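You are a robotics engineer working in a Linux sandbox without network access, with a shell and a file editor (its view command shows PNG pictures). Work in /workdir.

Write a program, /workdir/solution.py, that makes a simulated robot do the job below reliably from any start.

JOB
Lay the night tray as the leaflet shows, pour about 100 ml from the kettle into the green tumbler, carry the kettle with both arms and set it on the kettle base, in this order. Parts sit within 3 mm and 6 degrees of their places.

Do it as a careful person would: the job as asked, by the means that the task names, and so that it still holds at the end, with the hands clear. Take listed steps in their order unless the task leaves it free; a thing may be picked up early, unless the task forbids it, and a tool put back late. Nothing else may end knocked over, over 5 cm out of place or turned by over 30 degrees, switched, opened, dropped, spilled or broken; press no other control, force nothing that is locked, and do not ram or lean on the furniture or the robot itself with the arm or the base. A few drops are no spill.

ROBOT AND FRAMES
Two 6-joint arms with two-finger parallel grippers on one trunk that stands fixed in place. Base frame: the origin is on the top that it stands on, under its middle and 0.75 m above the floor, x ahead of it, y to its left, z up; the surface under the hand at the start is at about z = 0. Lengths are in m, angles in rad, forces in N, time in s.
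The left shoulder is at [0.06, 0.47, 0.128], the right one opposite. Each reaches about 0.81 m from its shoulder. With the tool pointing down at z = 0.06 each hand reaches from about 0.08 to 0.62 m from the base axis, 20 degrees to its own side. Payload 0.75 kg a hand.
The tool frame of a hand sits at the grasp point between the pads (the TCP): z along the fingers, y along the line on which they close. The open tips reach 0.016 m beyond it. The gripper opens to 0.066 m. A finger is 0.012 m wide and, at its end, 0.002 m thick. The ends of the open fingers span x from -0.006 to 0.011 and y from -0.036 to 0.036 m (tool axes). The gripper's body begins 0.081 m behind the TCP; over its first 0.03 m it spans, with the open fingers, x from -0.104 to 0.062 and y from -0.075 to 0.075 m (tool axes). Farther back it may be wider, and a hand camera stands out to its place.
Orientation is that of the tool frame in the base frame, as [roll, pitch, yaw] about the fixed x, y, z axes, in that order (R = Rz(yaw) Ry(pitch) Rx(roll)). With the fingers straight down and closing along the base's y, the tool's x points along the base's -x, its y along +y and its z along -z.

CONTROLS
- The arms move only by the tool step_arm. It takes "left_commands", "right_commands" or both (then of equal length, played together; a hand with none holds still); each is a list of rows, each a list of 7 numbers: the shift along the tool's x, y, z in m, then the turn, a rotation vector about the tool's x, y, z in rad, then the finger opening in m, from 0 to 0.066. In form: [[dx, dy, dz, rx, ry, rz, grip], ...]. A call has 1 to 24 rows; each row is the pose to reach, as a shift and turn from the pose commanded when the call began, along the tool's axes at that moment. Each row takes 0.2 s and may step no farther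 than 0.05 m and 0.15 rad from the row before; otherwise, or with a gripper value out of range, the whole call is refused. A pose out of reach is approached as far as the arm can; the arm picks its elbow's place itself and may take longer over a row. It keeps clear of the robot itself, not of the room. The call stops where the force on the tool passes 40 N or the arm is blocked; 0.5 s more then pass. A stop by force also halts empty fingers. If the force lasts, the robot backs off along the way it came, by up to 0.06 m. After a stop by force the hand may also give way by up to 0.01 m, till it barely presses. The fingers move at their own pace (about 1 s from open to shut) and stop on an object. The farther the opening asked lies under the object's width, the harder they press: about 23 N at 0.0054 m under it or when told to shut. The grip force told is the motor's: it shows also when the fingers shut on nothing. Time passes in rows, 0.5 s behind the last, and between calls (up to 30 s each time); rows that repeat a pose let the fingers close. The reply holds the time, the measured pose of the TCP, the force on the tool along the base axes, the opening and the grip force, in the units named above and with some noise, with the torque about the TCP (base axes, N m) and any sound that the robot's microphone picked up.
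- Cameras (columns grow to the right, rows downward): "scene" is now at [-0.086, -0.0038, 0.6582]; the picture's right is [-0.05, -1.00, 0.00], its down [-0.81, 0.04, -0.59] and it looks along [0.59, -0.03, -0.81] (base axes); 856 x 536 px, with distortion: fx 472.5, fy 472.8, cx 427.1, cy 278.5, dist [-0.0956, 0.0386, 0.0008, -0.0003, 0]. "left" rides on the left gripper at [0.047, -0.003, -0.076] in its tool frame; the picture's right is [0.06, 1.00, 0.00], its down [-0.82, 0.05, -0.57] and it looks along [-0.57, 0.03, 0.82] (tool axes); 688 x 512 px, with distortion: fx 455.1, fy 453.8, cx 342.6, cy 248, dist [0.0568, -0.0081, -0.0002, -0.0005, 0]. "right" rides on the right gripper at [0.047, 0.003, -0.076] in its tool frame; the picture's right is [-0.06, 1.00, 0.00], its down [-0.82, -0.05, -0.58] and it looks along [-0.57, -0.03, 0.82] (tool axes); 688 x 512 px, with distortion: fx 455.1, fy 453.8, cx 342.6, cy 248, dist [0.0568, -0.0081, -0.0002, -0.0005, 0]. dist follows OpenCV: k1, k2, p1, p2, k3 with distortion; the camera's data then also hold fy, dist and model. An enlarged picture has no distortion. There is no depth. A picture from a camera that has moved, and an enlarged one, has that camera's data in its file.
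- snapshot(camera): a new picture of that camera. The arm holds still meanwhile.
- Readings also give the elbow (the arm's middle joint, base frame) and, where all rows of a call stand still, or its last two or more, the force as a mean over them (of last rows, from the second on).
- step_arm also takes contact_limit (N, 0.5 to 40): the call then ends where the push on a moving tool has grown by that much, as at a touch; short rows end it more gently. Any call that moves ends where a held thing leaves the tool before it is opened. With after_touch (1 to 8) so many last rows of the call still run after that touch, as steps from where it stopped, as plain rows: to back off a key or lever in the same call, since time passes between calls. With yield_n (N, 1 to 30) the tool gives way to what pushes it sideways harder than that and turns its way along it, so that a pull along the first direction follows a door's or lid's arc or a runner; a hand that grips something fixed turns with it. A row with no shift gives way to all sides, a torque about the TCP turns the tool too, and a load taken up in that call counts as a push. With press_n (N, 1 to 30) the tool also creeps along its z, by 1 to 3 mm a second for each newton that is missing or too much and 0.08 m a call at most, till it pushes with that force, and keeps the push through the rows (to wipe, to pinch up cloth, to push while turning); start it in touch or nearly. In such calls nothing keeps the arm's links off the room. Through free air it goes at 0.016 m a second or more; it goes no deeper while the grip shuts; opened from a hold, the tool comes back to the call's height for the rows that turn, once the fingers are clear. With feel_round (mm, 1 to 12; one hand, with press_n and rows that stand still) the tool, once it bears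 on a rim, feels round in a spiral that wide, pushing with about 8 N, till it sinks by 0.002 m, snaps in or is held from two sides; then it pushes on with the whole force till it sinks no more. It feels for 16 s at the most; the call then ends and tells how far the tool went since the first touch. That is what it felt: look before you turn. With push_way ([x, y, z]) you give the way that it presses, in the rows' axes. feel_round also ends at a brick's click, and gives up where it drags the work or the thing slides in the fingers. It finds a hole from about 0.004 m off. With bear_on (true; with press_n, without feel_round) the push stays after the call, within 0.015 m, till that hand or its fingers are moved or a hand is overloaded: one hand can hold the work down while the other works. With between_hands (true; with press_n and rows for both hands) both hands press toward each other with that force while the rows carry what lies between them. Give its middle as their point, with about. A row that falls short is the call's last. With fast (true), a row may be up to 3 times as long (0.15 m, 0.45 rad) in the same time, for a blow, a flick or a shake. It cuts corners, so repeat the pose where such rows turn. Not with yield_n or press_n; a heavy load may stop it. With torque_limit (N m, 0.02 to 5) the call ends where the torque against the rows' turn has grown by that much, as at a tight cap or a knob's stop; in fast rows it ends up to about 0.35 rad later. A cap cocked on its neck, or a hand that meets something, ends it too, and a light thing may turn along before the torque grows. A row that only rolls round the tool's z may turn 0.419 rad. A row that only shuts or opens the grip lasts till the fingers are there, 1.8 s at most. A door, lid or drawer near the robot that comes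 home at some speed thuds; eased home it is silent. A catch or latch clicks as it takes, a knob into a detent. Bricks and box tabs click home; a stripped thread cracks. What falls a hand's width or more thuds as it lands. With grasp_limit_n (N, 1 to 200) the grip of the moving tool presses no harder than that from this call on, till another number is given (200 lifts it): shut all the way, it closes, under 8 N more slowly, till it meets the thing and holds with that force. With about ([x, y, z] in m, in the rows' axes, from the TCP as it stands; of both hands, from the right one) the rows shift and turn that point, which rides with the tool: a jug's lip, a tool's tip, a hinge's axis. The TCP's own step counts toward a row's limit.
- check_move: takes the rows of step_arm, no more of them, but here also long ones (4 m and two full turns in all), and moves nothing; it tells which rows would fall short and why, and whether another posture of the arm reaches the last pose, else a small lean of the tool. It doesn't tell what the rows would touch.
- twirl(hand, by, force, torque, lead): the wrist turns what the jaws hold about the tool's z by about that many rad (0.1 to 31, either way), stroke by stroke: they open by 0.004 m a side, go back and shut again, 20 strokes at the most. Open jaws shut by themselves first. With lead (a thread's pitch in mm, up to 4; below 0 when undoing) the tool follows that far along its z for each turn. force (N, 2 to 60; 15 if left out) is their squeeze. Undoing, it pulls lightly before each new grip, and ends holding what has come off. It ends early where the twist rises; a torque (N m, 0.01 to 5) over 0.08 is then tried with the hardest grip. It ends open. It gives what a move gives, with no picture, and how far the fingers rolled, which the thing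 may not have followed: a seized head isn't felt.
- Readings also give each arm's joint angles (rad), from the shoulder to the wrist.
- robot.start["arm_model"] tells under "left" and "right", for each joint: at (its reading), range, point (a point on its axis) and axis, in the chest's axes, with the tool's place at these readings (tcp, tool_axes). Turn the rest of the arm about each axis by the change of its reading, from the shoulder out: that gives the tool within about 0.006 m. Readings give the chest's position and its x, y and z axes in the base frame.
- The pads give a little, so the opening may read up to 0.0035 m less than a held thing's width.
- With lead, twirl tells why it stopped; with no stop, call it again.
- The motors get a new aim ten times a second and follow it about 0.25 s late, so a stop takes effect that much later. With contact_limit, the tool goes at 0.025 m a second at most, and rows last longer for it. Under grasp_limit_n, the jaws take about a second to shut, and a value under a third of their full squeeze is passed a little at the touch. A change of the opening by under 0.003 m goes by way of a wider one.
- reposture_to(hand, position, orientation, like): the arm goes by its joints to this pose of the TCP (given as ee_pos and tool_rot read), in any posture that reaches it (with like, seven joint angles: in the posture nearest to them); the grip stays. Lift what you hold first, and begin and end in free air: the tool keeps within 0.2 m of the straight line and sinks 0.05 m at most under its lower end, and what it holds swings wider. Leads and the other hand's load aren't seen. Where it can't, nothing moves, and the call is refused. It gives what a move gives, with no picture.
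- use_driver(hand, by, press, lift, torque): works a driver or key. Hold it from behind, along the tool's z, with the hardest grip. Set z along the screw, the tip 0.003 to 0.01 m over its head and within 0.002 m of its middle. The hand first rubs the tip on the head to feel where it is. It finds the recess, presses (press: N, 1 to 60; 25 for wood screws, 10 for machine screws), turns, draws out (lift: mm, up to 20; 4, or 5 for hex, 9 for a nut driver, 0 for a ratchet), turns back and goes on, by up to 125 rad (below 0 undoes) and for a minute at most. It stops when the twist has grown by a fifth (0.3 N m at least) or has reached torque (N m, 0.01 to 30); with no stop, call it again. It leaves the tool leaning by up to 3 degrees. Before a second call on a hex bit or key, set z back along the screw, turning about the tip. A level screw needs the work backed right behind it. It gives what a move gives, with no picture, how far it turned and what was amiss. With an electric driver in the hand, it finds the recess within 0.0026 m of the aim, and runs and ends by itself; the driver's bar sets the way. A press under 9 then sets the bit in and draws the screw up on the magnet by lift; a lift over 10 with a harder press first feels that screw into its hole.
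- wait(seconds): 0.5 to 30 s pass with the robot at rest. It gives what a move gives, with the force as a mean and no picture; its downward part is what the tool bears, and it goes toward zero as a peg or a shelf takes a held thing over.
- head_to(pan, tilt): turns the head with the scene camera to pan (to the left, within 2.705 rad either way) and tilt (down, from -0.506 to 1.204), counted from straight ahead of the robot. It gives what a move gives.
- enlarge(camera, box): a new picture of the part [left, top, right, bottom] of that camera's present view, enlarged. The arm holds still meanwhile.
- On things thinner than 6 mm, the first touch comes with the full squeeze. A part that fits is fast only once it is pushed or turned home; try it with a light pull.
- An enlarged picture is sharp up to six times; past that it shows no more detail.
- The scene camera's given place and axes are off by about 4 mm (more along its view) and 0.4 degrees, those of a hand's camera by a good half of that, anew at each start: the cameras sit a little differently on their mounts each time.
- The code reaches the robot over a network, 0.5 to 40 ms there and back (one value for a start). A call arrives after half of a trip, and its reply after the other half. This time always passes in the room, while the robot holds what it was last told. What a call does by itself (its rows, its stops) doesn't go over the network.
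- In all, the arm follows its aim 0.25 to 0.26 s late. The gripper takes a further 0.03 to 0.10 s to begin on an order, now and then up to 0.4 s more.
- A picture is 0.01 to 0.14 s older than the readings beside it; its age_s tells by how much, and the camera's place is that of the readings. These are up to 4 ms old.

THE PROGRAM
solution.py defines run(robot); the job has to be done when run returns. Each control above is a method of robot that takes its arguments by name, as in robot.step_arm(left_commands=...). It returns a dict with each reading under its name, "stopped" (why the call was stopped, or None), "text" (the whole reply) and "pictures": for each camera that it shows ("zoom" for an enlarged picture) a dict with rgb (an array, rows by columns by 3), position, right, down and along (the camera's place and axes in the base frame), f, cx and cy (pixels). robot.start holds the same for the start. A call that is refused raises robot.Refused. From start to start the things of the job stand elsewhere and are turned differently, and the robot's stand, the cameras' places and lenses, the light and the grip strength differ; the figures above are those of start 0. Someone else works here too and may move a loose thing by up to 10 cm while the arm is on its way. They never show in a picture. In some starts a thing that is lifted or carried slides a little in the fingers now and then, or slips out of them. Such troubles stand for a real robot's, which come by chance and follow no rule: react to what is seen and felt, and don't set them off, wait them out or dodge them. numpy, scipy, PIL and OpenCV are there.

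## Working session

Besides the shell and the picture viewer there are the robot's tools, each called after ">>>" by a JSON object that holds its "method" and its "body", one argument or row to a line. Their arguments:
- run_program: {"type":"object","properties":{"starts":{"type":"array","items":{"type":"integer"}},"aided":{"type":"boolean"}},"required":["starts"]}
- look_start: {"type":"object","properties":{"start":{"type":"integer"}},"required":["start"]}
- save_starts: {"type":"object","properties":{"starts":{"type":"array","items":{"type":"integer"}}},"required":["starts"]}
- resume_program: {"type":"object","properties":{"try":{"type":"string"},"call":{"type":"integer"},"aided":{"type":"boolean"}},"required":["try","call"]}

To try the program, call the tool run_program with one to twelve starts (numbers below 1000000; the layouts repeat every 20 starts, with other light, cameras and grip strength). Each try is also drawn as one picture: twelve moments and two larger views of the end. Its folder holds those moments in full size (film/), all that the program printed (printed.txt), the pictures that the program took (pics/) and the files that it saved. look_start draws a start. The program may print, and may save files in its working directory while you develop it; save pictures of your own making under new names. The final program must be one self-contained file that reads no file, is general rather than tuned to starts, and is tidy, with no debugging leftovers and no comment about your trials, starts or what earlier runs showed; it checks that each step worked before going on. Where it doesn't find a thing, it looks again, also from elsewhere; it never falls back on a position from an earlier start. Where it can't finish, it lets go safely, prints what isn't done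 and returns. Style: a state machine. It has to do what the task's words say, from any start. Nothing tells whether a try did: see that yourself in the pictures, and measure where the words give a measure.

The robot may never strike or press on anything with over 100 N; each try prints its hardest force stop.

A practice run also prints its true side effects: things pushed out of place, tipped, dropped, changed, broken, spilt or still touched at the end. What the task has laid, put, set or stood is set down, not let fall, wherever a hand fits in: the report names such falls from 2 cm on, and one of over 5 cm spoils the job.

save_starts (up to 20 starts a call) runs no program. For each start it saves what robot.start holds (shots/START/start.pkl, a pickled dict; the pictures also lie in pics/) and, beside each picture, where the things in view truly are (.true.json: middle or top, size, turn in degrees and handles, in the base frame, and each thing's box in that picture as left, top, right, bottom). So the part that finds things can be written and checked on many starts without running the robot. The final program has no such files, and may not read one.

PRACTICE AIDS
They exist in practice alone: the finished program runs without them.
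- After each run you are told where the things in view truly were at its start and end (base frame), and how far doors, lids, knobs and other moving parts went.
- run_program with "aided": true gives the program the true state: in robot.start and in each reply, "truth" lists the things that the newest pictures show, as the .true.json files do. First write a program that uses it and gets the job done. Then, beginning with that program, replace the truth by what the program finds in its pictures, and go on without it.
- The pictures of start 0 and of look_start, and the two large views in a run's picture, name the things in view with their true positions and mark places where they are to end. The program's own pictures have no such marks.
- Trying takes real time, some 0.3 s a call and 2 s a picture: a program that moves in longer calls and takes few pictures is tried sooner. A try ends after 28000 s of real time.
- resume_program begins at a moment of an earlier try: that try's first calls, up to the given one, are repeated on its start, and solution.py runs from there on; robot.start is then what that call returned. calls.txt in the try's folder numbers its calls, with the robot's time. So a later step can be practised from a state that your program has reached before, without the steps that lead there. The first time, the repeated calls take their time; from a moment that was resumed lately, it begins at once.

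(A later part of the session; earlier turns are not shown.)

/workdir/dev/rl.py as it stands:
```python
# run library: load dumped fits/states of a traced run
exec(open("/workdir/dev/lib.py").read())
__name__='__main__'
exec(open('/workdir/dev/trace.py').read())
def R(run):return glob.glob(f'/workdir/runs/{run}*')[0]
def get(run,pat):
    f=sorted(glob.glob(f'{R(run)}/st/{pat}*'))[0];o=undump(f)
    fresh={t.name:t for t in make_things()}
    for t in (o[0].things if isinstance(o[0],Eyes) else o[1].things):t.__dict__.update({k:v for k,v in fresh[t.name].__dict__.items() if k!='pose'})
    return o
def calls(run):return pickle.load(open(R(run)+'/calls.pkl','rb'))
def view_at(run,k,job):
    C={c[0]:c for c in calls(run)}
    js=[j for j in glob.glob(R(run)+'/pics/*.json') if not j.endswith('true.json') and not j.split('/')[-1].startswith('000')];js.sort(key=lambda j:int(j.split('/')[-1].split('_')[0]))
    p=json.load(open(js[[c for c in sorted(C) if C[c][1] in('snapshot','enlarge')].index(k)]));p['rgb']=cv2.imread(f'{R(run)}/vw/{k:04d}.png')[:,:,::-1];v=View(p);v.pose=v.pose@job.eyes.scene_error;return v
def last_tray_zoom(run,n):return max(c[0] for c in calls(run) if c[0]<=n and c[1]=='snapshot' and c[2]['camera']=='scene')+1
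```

```bash
cd /workdir; ls runs | tail -30; wc -l src/*.py; cat dev/build.sh
```

```text
015_start49
015_start52
016_start60
016_start61
016_start62
016_start63
016_start64
016_start67
016_start68
016_start73
016_start74
016_start76
016_start77
016_start79
017_start77
018_start77
019_start77
020_start77
021_start71
021_start77
021_start81
021_start85
021_start86
021_start88
021_start89
021_start90
021_start92
021_start93
021_start95
021_start98
   195 src/a_geometry.py
   273 src/b_robot.py
   133 src/c_shapes.py
   198 src/d_vision.py
   156 src/e_things.py
   220 src/f_eyes.py
   175 src/g_planner.py
    48 src/h_calibration.py
   241 src/i_kettle.py
    45 src/j_water.py
   648 src/z_job.py
  2332 total
#!/bin/bash
# build.sh           -> final program
# build.sh trace [state.pkl] [extra.py] -> with logging (and resuming from a saved state)
cd /workdir
cat src/*.py > solution.py
if [ "$1" = trace ]; then
  cat dev/trace.py >> solution.py
  [ -n "$2" ] && echo "RESUME = '$(realpath $2)'" >> solution.py
  [ -n "$3" ] && cat $3 >> solution.py
fi
python -c "compile(open('solution.py').read(),'s','exec')"
```

```bash
cd /workdir; ls runs/021_start77; cat dev/k13.py; python dev/k13.py runs/021_* 2>&1 | tail -30
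```

```text
bl
calls.pkl
calls.txt
film
film.png
ov
pics
printed.txt
solution.py
st
trace.txt
vw
# kettle offset from its first place at each let_go, by truth (lid centre)
exec(open('/workdir/dev/rl.py').read())
for run in sys.argv[1:]:
    C=calls(run); first=None; out=[]
    ends=[int(f.split('/')[-1][1:5]) for f in sorted(glob.glob(R(run)+'/st/s*_let_go.pkl'))]
    tr=[(c[0],{o['name']:o for o in c[3]['truth']}) for c in C if 'truth' in c[3]]
    tr=[(n,d) for n,d in tr if 'kettle lid' in d and 'kettle' in d and 'kettle base' in d]
    for e in [0]+ends:
        n,d=next(((n,d) for n,d in tr if n>e+5),(None,None))
        if d: out.append(f"{n}: {(np.array(d['kettle lid']['centre'])-d['kettle base']['centre'])[:2]*1e3} z{d['kettle']['centre'][2]} y{d['kettle']['yaw']}")
    print(run,*out)
Traceback (most recent call last):
  File "/workdir/dev/k13.py", line 4, in <module>
    C=calls(run); first=None; out=[]
  File "<string>", line 11, in calls
  File "<string>", line 5, in R
IndexError: list index out of range
```

```bash
cd /workdir; head -20 dev/rl.py; python dev/k13.py $(ls runs | grep ^021) 2>&1 | tail -30
```

```text
# run library: load dumped fits/states of a traced run
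exec(open("/workdir/dev/lib.py").read())
__name__='__main__'
exec(open('/workdir/dev/trace.py').read())
def R(run):return glob.glob(f'/workdir/runs/{run}*')[0]
def get(run,pat):
    f=sorted(glob.glob(f'{R(run)}/st/{pat}*'))[0];o=undump(f)
    fresh={t.name:t for t in make_things()}
    for t in (o[0].things if isinstance(o[0],Eyes) else o[1].things):t.__dict__.update({k:v for k,v in fresh[t.name].__dict__.items() if k!='pose'})
    return o
def calls(run):return pickle.load(open(R(run)+'/calls.pkl','rb'))
def view_at(run,k,job):
    C={c[0]:c for c in calls(run)}
    js=[j for j in glob.glob(R(run)+'/pics/*.json') if not j.endswith('true.json') and not j.split('/')[-1].startswith('000')];js.sort(key=lambda j:int(j.split('/')[-1].split('_')[0]))
    p=json.load(open(js[[c for c in sorted(C) if C[c][1] in('snapshot','enlarge')].index(k)]));p['rgb']=cv2.imread(f'{R(run)}/vw/{k:04d}.png')[:,:,::-1];v=View(p);v.pose=v.pose@job.eyes.scene_error;return v
def last_tray_zoom(run,n):return max(c[0] for c in calls(run) if c[0]<=n and c[1]=='snapshot' and c[2]['camera']=='scene')+1
021_start71 6: [1. 1.] z0.108 y-93.0 486: [3. 4.] z0.108 y-93.0 541: [0. 2.] z0.108 y-92.0
021_start77 6: [1. 1.] z0.108 y-93.0 468: [0. 0.] z0.108 y-96.0
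021_start81 6: [1. 1.] z0.108 y-93.0 440: [0. 5.] z0.108 y-91.0 495: [-2. -1.] z0.108 y-93.0
021_start85 6: [0. 1.] z0.108 y-93.0 433: [-1.  2.] z0.108 y-93.0
021_start86 6: [1. 1.] z0.108 y-93.0 440: [-2.  0.] z0.108 y-93.0
021_start88 6: [1. 1.] z0.108 y-93.0 485: [3. 3.] z0.108 y-94.0 537: [2. 1.] z0.108 y-90.0
021_start89 6: [1. 1.] z0.108 y-93.0 422: [1. 0.] z0.108 y-93.0
021_start90 6: [1. 1.] z0.108 y-93.0 399: [2. 4.] z0.108 y-93.0 468: [1. 1.] z0.108 y-93.0
021_start92 6: [1. 1.] z0.108 y-93.0 436: [ 3. -2.] z0.108 y-93.0
021_start93 6: [1. 1.] z0.108 y-93.0 444: [4. 2.] z0.108 y-94.0 498: [-1.  0.] z0.108 y-93.0
021_start95 6: [1. 1.] z0.108 y-93.0 404: [1. 0.] z0.108 y-92.0
021_start98 6: [1. 1.] z0.108 y-93.0 419: [-1. -2.] z0.108 y-95.0
```

```bash
cd /workdir; cat src/a_geometry.py src/b_robot.py
```

```text
"""Lay the night tray, pour 100 ml into its tumbler and set the kettle back with both arms.

Poses are 4 x 4 matrices in the base frame, and most geometry takes whole arrays of them.
"""
import collections
import contextlib
import copy
import enum
import functools
import itertools
import math

import cv2
import numpy as np
from scipy.ndimage import median_filter
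from scipy.sparse.csgraph import dijkstra
from scipy.spatial.transform import Rotation

MM = 1e-3
DEG = math.pi / 180
X, Y, Z = np.eye(3)


class Trouble(Exception):
    """A step did not work out."""


# ---------------------------------------------------------------------------------- geometry

def mm(*values):
    return np.array(values, float) * MM


def norm(v):
    return np.linalg.norm(v, axis=-1)


def unit(v):
    return v / (norm(v)[..., None] + 1e-12)


def dot(a, b):
    return (a * b).sum(-1)


def wrap(angle):
    return (angle + math.pi) % (2 * math.pi) - math.pi


def heading(v):
    return np.arctan2(v[..., 1], v[..., 0])


def shift(p):
    p = np.asarray(p, float)
    pose = np.tile(np.eye(4), p.shape[:-1] + (1, 1))
    pose[..., :3, 3] = p
    return pose


def spin(axis, angle=1.0):
    """The pose that turns by the rotation vector axis * angle."""
    v = np.asarray(axis, float) * np.asarray(angle, float)[..., None]
    pose = shift(np.zeros(v.shape))
    pose[..., :3, :3] = Rotation.from_rotvec(v.reshape(-1, 3)).as_matrix().reshape(v.shape + (3,))
    return pose


def frame(origin, z, y):
    """The pose with this z axis and a y axis as near to y as can be."""
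    z = unit(np.asarray(z, float))
    x = unit(np.cross(y, z))
    pose = shift(origin + 0 * x)
    pose[..., :3, :3] = np.stack([x, np.cross(z, x), z + 0 * x], -1)
    return pose


def origin(pose):
    return pose[..., :3, 3]


def turning(pose):
    """The pose without its shift."""
    return shift(-origin(pose)) @ pose


def inverse(pose):
    return np.swapaxes(turning(pose), -1, -2) @ shift(-origin(pose))


def about(point, motion):
    return shift(point) @ motion @ shift(-np.asarray(point))


def turned(pose, vectors):
    return vectors @ np.swapaxes(pose[..., :3, :3], -1, -2)


def placed(pose, points):
    points = np.asarray(points, float)
    return turned(pose, points) + (origin(pose) if points.ndim == 1 else origin(pose)[..., None, :])


def twist(x):
    """The pose of a shift x[:3] and a rotation vector x[3:]."""
    return shift(x[..., :3]) @ spin(x[..., 3:])


def untwist(pose):
    turn = Rotation.from_matrix(pose[..., :3, :3].reshape(-1, 3, 3)).as_rotvec()
    return np.concatenate([origin(pose), turn.reshape(origin(pose).shape)], -1)


def between(a, b, count):
    """Poses on the straight way from a (left out) to b."""
    share = np.arange(1, count + 1) / count
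    way = untwist(inverse(a) @ b)
    return a @ twist(share[:, None] * way)


def lean(pose):
    return np.arccos(np.clip(pose[..., 2, 2], -1, 1))


def levelled(pose):
    """The pose turned the short way until its z points up."""
    return shift(origin(pose)) @ spin(unit(np.cross(pose[..., :3, 2], Z)), lean(pose)) @ turning(pose)


def standing(pose):
    """The pose set upright on the desk."""
    return shift(-pose[2, 3] * Z) @ levelled(pose)


def circle(count):
    angle = (np.arange(count) + 0.5) * 2 * math.pi / count
    return np.stack([np.cos(angle), np.sin(angle), 0 * angle], -1)


def lattice(low, high, spacing):
    """Points on the faces of a box."""
    axes = [np.linspace(a, b, 1 + max(1, math.ceil((b - a) / spacing))) for a, b in zip(low, high)]
    points = np.array(list(itertools.product(*axes)))
    return points[((points == low) | (points == high)).any(1)]


class Solid:
    """A box, or the upright cylinder that fills it."""

    def __init__(self, low, high, is_round=False, pose=np.eye(4)):
        self.low, self.high, self.is_round, self.pose = np.array(low), np.array(high), is_round, pose

    def at(self, pose):
        return Solid(self.low, self.high, self.is_round, pose @ self.pose)

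    def distance(self, points):
        half = (self.high - self.low) / 2
        local = np.abs(placed(inverse(self.pose), points) - self.low - half)
        if self.is_round:
            beyond = [np.hypot(local[..., 0], local[..., 1]) - half[0], local[..., 2] - half[2]]
        else:
            beyond = [local[..., k] - half[k] for k in range(3)]
        outside = np.sqrt(sum(np.maximum(b, 0) ** 2 for b in beyond))
        return outside + np.minimum(np.maximum.reduce(beyond), 0)

    def points(self, spacing=1.0):
        if not self.is_round:
            return placed(self.pose, lattice(self.low, self.high, spacing))
        half = (self.high - self.low) / 2
        heights = np.linspace(-half[2], half[2], 1 + math.ceil(2 * half[2] / spacing))
        rings = circle(20) * half[0] + heights[:, None, None] * Z
        return placed(self.pose, rings.reshape(-1, 3) + self.low + half)


def block(length, width, bottom, top, x=0, y=0):
    """A box from measures in mm."""
    return Solid(mm(x - length / 2, y - width / 2, bottom), mm(x + length / 2, y + width / 2, top))


def drum(radius, bottom, top):
    """A cylinder from measures in mm."""
    return Solid(mm(-radius, -radius, bottom), mm(radius, radius, top), True)


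def clearance(points, solids, radius=0.0, most=0.1):
    """The least distance from each set of balls to the solids, as far as it is under the most."""
    sets = points.reshape((-1,) + points.shape[-2:])
    middles = sets.mean(1)
    spans = norm(sets - middles[:, None]).max(1)
    least = np.full(len(sets), most + radius)
    for solid in solids:
        near = solid.distance(middles) - spans < least
        least[near] = np.minimum(least[near], solid.distance(sets[near]).min(1))
    return least.reshape(points.shape[:-2]) - radius


# ---------------------------------------------------------------------------------- the arms

UPPER_ARM, FOREARM, HAND = mm(59.55, 0, 300), 0.3, 0.1997
REACH = 0.594
JOINT_LOW = np.array([-2.0, -1.1, 0.25, -2.85, 0.22, -3.0])
JOINT_HIGH = np.array([2.0, 1.18, 2.75, 2.85, 2.14, 3.0])
OPEN = 0.066

# A joint rests off its aim by its give times its load, and trails it by its drag.
GIVE = mm(6.3, 2.3, 1.6, 14, 10, 70)
DRAG = mm(0.8, 4.5, 1.2, 1.2, 1.5, 1.0)
DRAG_BY_LOAD = mm(0.5, 1.2, 0.8, 1, 1, 0)

# Cuts through a finger in mm: z, least x, greatest x, inner y and outer y beyond the half opening.
FINGER = np.array([(16, -4, 9, 0, 2), (5, -8, 11, 1, 7), (-6, -12, 13, 2, 13), (-19, -18, 16, 3, 20),
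                   (-34, -25, 19, 5, 26), (-52, -33, 28, 7, 28), (-77, -33, 28, 7, 28)]) * MM
HAND_SOLIDS = [block(68, 150, -103, -77, x=-4), block(20, 20, -98, -78, x=53),
               block(82, 56, -142, -98, x=-79)]
HAND_HULL = [block(60, 122, -77, 16)] + HAND_SOLIDS
SHUT_HAND = [block(26, 30, -12, 16), block(44, 56, -34, -12, x=-3), block(62, 60, -77, -34, x=-2)] + HAND_SOLIDS
HAND_POINTS = np.vstack([solid.points(0.03) for solid in HAND_SOLIDS])
MAST = drum(22, 0, 700)
TRUNK = [MAST, drum(45, 0, 30)] + [
    solid.at(shift([0.06, y, 0])) for y in (-0.47, 0.47) for solid in (drum(115, 0, 20), drum(65, 0, 160))]


def fingers(opening):
    """Corner points of both fingers in the tool frame, as [finger, cut, corner]."""
    z, x0, x1, inner, outer = FINGER.T
    one = np.stack([np.stack([x, y + opening / 2, z], -1) for x in (x0, x1) for y in (inner, outer)], 1)
    return np.stack([one, one * [1, -1, 1]])


def finger_points(opening):
    """Points on the outside of both fingers."""
    cuts = fingers(opening)
    cuts = np.concatenate([cuts, (cuts[:, 1:] + cuts[:, :-1]) / 2], 1)
    return np.concatenate([cuts, cuts[:, :, 1::2].mean(2, keepdims=True)], 2).reshape(-1, 3)


def camera_pose(picture):
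    """The camera's frame: x to the right, y downward and z along its view."""
    return frame(np.array(picture["position"]), picture["along"], picture["down"])


def ideal_links(q):
    """The frames of the six joints and of the tool, seen from the shoulder."""
    waist = spin(Z, q[..., 0])
    upper = waist @ spin(Y, q[..., 1])
    fore = upper @ shift(UPPER_ARM) @ spin(Y, q[..., 2] - math.pi / 2)
    rolled = fore @ shift(FOREARM * X) @ spin(X, q[..., 3])
    bent = rolled @ spin(Y, q[..., 4])
    hand = bent @ spin(X, q[..., 5])
    tool = hand @ shift(HAND * X) @ spin(Y, math.pi / 2)
    return np.stack([waist, upper, fore, rolled, bent, hand, tool], -3)


def ideal_joints(tool):
    """The joint angles that bring the tool there (wrist bent downward), and the arm's stretch."""
    wrist = origin(tool) - HAND * tool[..., :3, 2]
    upper, stretch = norm(UPPER_ARM), norm(wrist)
    crook = math.atan2(UPPER_ARM[0], UPPER_ARM[2])
    at_shoulder = np.arccos(np.clip((upper ** 2 + stretch ** 2 - FOREARM ** 2) / (2 * upper * stretch), -1, 1))
    at_elbow = np.arccos(np.clip((upper ** 2 + FOREARM ** 2 - stretch ** 2) / (2 * upper * FOREARM), -1, 1))
    q0 = heading(wrist)
    q1 = np.arccos(wrist[..., 2] / stretch) - at_shoulder - crook
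    q2 = math.pi - at_elbow + crook
    m = spin(Y, math.pi / 2 - q1 - q2) @ spin(Z, -q0) @ tool @ spin(Y, -math.pi / 2)
    return np.stack([q0, q1, q2, np.arctan2(m[..., 1, 0], -m[..., 2, 0]), np.arccos(np.clip(m[..., 0, 0], -1, 1)),
                     np.arctan2(m[..., 0, 1], m[..., 0, 2])], -1), stretch


class Arm:
    """One arm: what its motors read, where it truly is, and what it was last told."""

    def __init__(self, side):
        self.side = side
        self.sign = 1 if side == "right" else -1
        self.shoulder = shift([0.06, -0.47 * self.sign, 0.128])
        self.errors = np.zeros(18)  # of the joints' zeros, of the arm's mount and of its camera's mount
        self.q = self.reading = self.mount = self.told = self.aim = None
        self.way = np.ones(6)
        self.trim = np.zeros(6)
        self.load = np.zeros(3)
        self.grip = self.width = OPEN
        self.is_calibrated = False
        self.has_stopped = False  # if so, what it was last told is only roughly known

    def read(self, reply):
        angles = np.array(reply[self.side + "_joint angles"])
        self.q = angles[[0, 1, 3, 4, 5, 6]] * [self.sign, 1, 1, self.sign, 1, self.sign]
        self.refine(shift(reply[self.side + "_ee_pos"]) @ spin(
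            Rotation.from_euler("xyz", reply[self.side + "_tool_rot"]).as_rotvec()))
        self.width = reply[self.side + "_grip_width"]

    def refine(self, reading):
        """The tool's pose is read more finely than the joints."""
        self.reading = reading
        exact = ideal_joints(inverse(self.shoulder) @ reading)[0]
        if np.abs(exact - self.q).max() < 0.03:
            self.q = exact

    def ideal_tool(self, q):
        return self.shoulder @ ideal_links(q)[..., 6, :, :]

    def links(self, q, errors=None):
        errors = self.errors if errors is None else errors
        return self.shoulder @ twist(errors[6:12]) @ ideal_links(q + errors[:6])

    def tool(self, q=None):
        return self.links(self.q if q is None else q)[..., 6, :, :]

    def camera(self, q, errors=None):
        errors = self.errors if errors is None else errors
        return self.links(q, errors)[..., 6, :, :] @ self.mount @ twist(errors[12:])

    def solids(self):
        """The arm as it stands, from the fingers to the upper arm."""
        links = self.links(self.q)
        shoulder, elbow, wrist, tip = origin(links)[[0, 2, 3, 6]]
        limbs = [drum(38, 0, norm(b - a) / MM).at(frame(a, b - a, links[0, :3, 1]))
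                 for a, b in ((wrist, (wrist + tip) / 2), (elbow, wrist), (shoulder, elbow))]
        return [solid.at(links[6]) for solid in HAND_HULL] + limbs

    def hulls(self):
        """Sets of points whose convex hulls cover the arm."""
        tips = placed(self.tool(), fingers(self.width).reshape(-1, 3)).reshape(2, -1, 3)
        return [*tips] + [solid.points() for solid in self.solids()[1:]]

    def solve(self, tool):
        """Joint readings for true tool poses, and how far (rad) they keep from the arm's limits."""
        q, stretch = ideal_joints(inverse(self.shoulder @ twist(self.errors[6:12])) @ tool)
        q = q - self.errors[:6]
        room = np.minimum(q - JOINT_LOW, JOINT_HIGH - q).min(-1)
        elbow_out = -np.sin(q[..., 1] + 0.2) * np.sin(q[..., 0]) * self.sign * 0.3
        return q, np.minimum.reduce([room, (REACH - stretch) * 10, (0.09 - elbow_out) * 10])

    def gaps(self, q, tips, solids, keep_out=()):
        """How far the arm, and points that ride with its tool, keep from the solids and the desk.

        Only those points may enter what the arm has to keep out of. The robot itself keeps the hand from
        its mast, and goes by the readings for that."""
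        links = self.links(q)
        shoulder, elbow, wrist, tip = (origin(links[..., k, :, :])[..., None, :] for k in (0, 2, 3, 6))
        limbs = [a + (b - a) * np.linspace(start, end, count)[:, None] for a, b, start, end, count in
                 ((wrist, tip, 0, 0.36, 3), (elbow, wrist, 0, 0.88, 8), (shoulder, elbow, 0.55, 0.85, 3))]
        tool, avoided = links[..., 6, :, :], [*solids, *keep_out]
        return np.minimum.reduce([
            np.minimum(clearance(points, others, radius), points[..., 2].min(-1) - radius) for points, others, radius in
            ((placed(tool, tips), solids, 0.0), (placed(tool, HAND_POINTS), avoided, 0.005),
             (np.concatenate(limbs, -2), avoided, 0.045), (placed(self.ideal_tool(q), HAND_POINTS), [MAST], 0.007))])

    def torques(self, q, load):
        """What the arm's weight and a load on its tool put on each joint."""
        links = np.moveaxis(self.links(q), -3, 0)
        at = origin(links)
        axes = np.array([links[k, ..., :3, axis] for k, axis in enumerate((2, 1, 1, 0, 1, 0))])
        torque = dot(np.cross(at[6] - at[:6], load), axes)
        for start, end, share, weight, joints in ((1, 2, 0.74, 7.8, 2), (2, 3, 0.49, 10.9, 3), (3, 6, 0.52, 11, 5)):
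            middle = at[start] + share * (at[end] - at[start])
            torque[:joints] += dot(np.cross(middle - at[:joints], -weight * Z), axes[:joints])
        return np.moveaxis(torque, 0, -1)

    def command(self, q):
        """The pose to ask for so that the soft joints go on to q."""
        moved = np.abs(q - self.aim) > 0.0015
        self.way = np.where(moved, np.sign(q - self.aim), self.way)
        self.aim = np.where(moved, q, self.aim)
        torque = self.torques(q, self.load)
        return self.ideal_tool(q + self.trim - GIVE * torque + self.way * (DRAG + DRAG_BY_LOAD * np.abs(torque)))

    def line(self, tool, step, start=None):
        """Joint readings along the straight way to a tool pose, in steps of about this length."""
        start = self.tool(self.aim) if start is None else start
        way = untwist(inverse(start) @ tool)
        count = max(1, math.ceil(max(norm(way[:3]), 0.2 * norm(way[3:])) / step))
        q, room = self.solve(between(start, tool, count))
        if room.min() < -0.1:
            raise Trouble(f"the {self.side} arm cannot reach along that line")
        return list(q)


class Rig:
    """Moves the arms along lists of joint readings."""

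    def __init__(self, robot):
        self.robot = robot
        self.left, self.right = self.arms = Arm("left"), Arm("right")
        self.take(robot.start)
        for arm in self.arms:
            arm.told, arm.aim = arm.reading, arm.q
            arm.mount = inverse(arm.reading) @ camera_pose(robot.start["pictures"][arm.side])

    def take(self, reply):
        self.reply = reply
        for arm in self.arms:
            arm.read(reply)

    def other(self, arm):
        return self.left if arm is self.right else self.right

    def wait(self, seconds):
        self.take(self.robot.wait(seconds=seconds))

    def reposture(self, arm, q):
        """Goes by the joints; afterwards the commanded pose is known exactly."""
        pose = arm.ideal_tool(q)
        like = np.insert(q * [arm.sign, 1, 1, arm.sign, 1, arm.sign], 2, 0.0)
        self.take(self.robot.reposture_to(
            hand=arm.side, position=origin(pose).tolist(), like=like.tolist(),
            orientation=Rotation.from_matrix(pose[:3, :3]).as_euler("xyz").tolist()))
        arm.told, arm.aim, arm.has_stopped = pose, q, False

    def play(self, paths, **options):
        """Runs {arm: list of joint readings}, one a row; the lists are equally long."""
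        arms = list(paths)
        poses = [[arm.told for arm in arms]]
        for step in zip(*paths.values()):
            targets = [arm.command(q) for arm, q in zip(arms, step)]
            ways = untwist(inverse(np.array(poses[-1])) @ np.array(targets))
            count = 1 + int(max(norm(ways[:, :3]).max() / 0.048, norm(ways[:, 3:]).max() / 0.14))
            poses += zip(*(between(a, b, count) for a, b in zip(poses[-1], targets)))
        poses = np.array(poses[1:])
        for part in np.array_split(poses, math.ceil(len(poses) / 24)):
            rows = {}
            for k, arm in enumerate(arms):
                steps = untwist(inverse(arm.told) @ part[:, k])
                rows[arm.side + "_commands"] = np.c_[steps, np.full(len(steps), arm.grip)].tolist()
                arm.told = part[-1, k]
            self.take(self.robot.step_arm(**rows, **options))
            if self.reply["stopped"] or "out of reach" in self.reply["text"]:
                for arm in arms:
                    arm.told, arm.aim, arm.has_stopped = arm.reading, arm.q, True
                raise Trouble(self.reply["stopped"] or "an arm fell short of its pose")

    def slide(self, arm, tool, step=0.012, **options):
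        """Moves the tool straight to a pose."""
        self.play({arm: arm.line(tool, step)}, **options)

    def settle(self, arm, tool, back, tolerance=0.0013):
        """Moves the tool to a pose, and comes anew from a step back until it no longer ends off to one side."""
        for attempt in range(4):
            if attempt:
                self.slide(arm, shift(back) @ tool, 0.006)
            self.slide(arm, tool, 0.003 if norm(origin(arm.tool()) - origin(tool)) < 0.02 else 0.006)
            miss = origin(arm.tool()) - origin(tool)
            short = unit(back) * dot(miss, unit(back))
            arm.trim += 0.6 * (arm.solve(shift(short) @ tool)[0] - arm.q).clip(-0.03, 0.03)
            if norm(miss - short) < tolerance:
                break

    def swing(self, goals):
        """Moves {arm: joint readings} evenly by the joints, starting and ending gently."""
        span = max(np.abs((q - arm.aim) * [1.6, 1.6, 1.2, 0.8, 0.9, 0.7]).max() for arm, q in goals.items())
        share = np.linspace(0, 1, 3 + int(span / 0.075))[1:]
        share -= 0.12 * np.sin(2 * math.pi * share)
        for arm in goals:
            arm.trim *= 0
        self.play({arm: [arm.aim + s * (q - arm.aim) for s in share] for arm, q in goals.items()})

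    def set_grip(self, arms, opening, **options):
        """Moves only the fingers, and waits till they are there."""
        for arm in arms:
            arm.grip = opening
        rows = {arm.side + "_commands": [[0, 0, 0, 0, 0, 0, opening]] * 3 for arm in arms}
        self.take(self.robot.step_arm(**rows, **options))
        for _ in range(4):
            before = [arm.width for arm in arms]
            self.wait(0.5)
            if max(abs(arm.width - width) for arm, width in zip(arms, before)) < 0.0006:
                break
```

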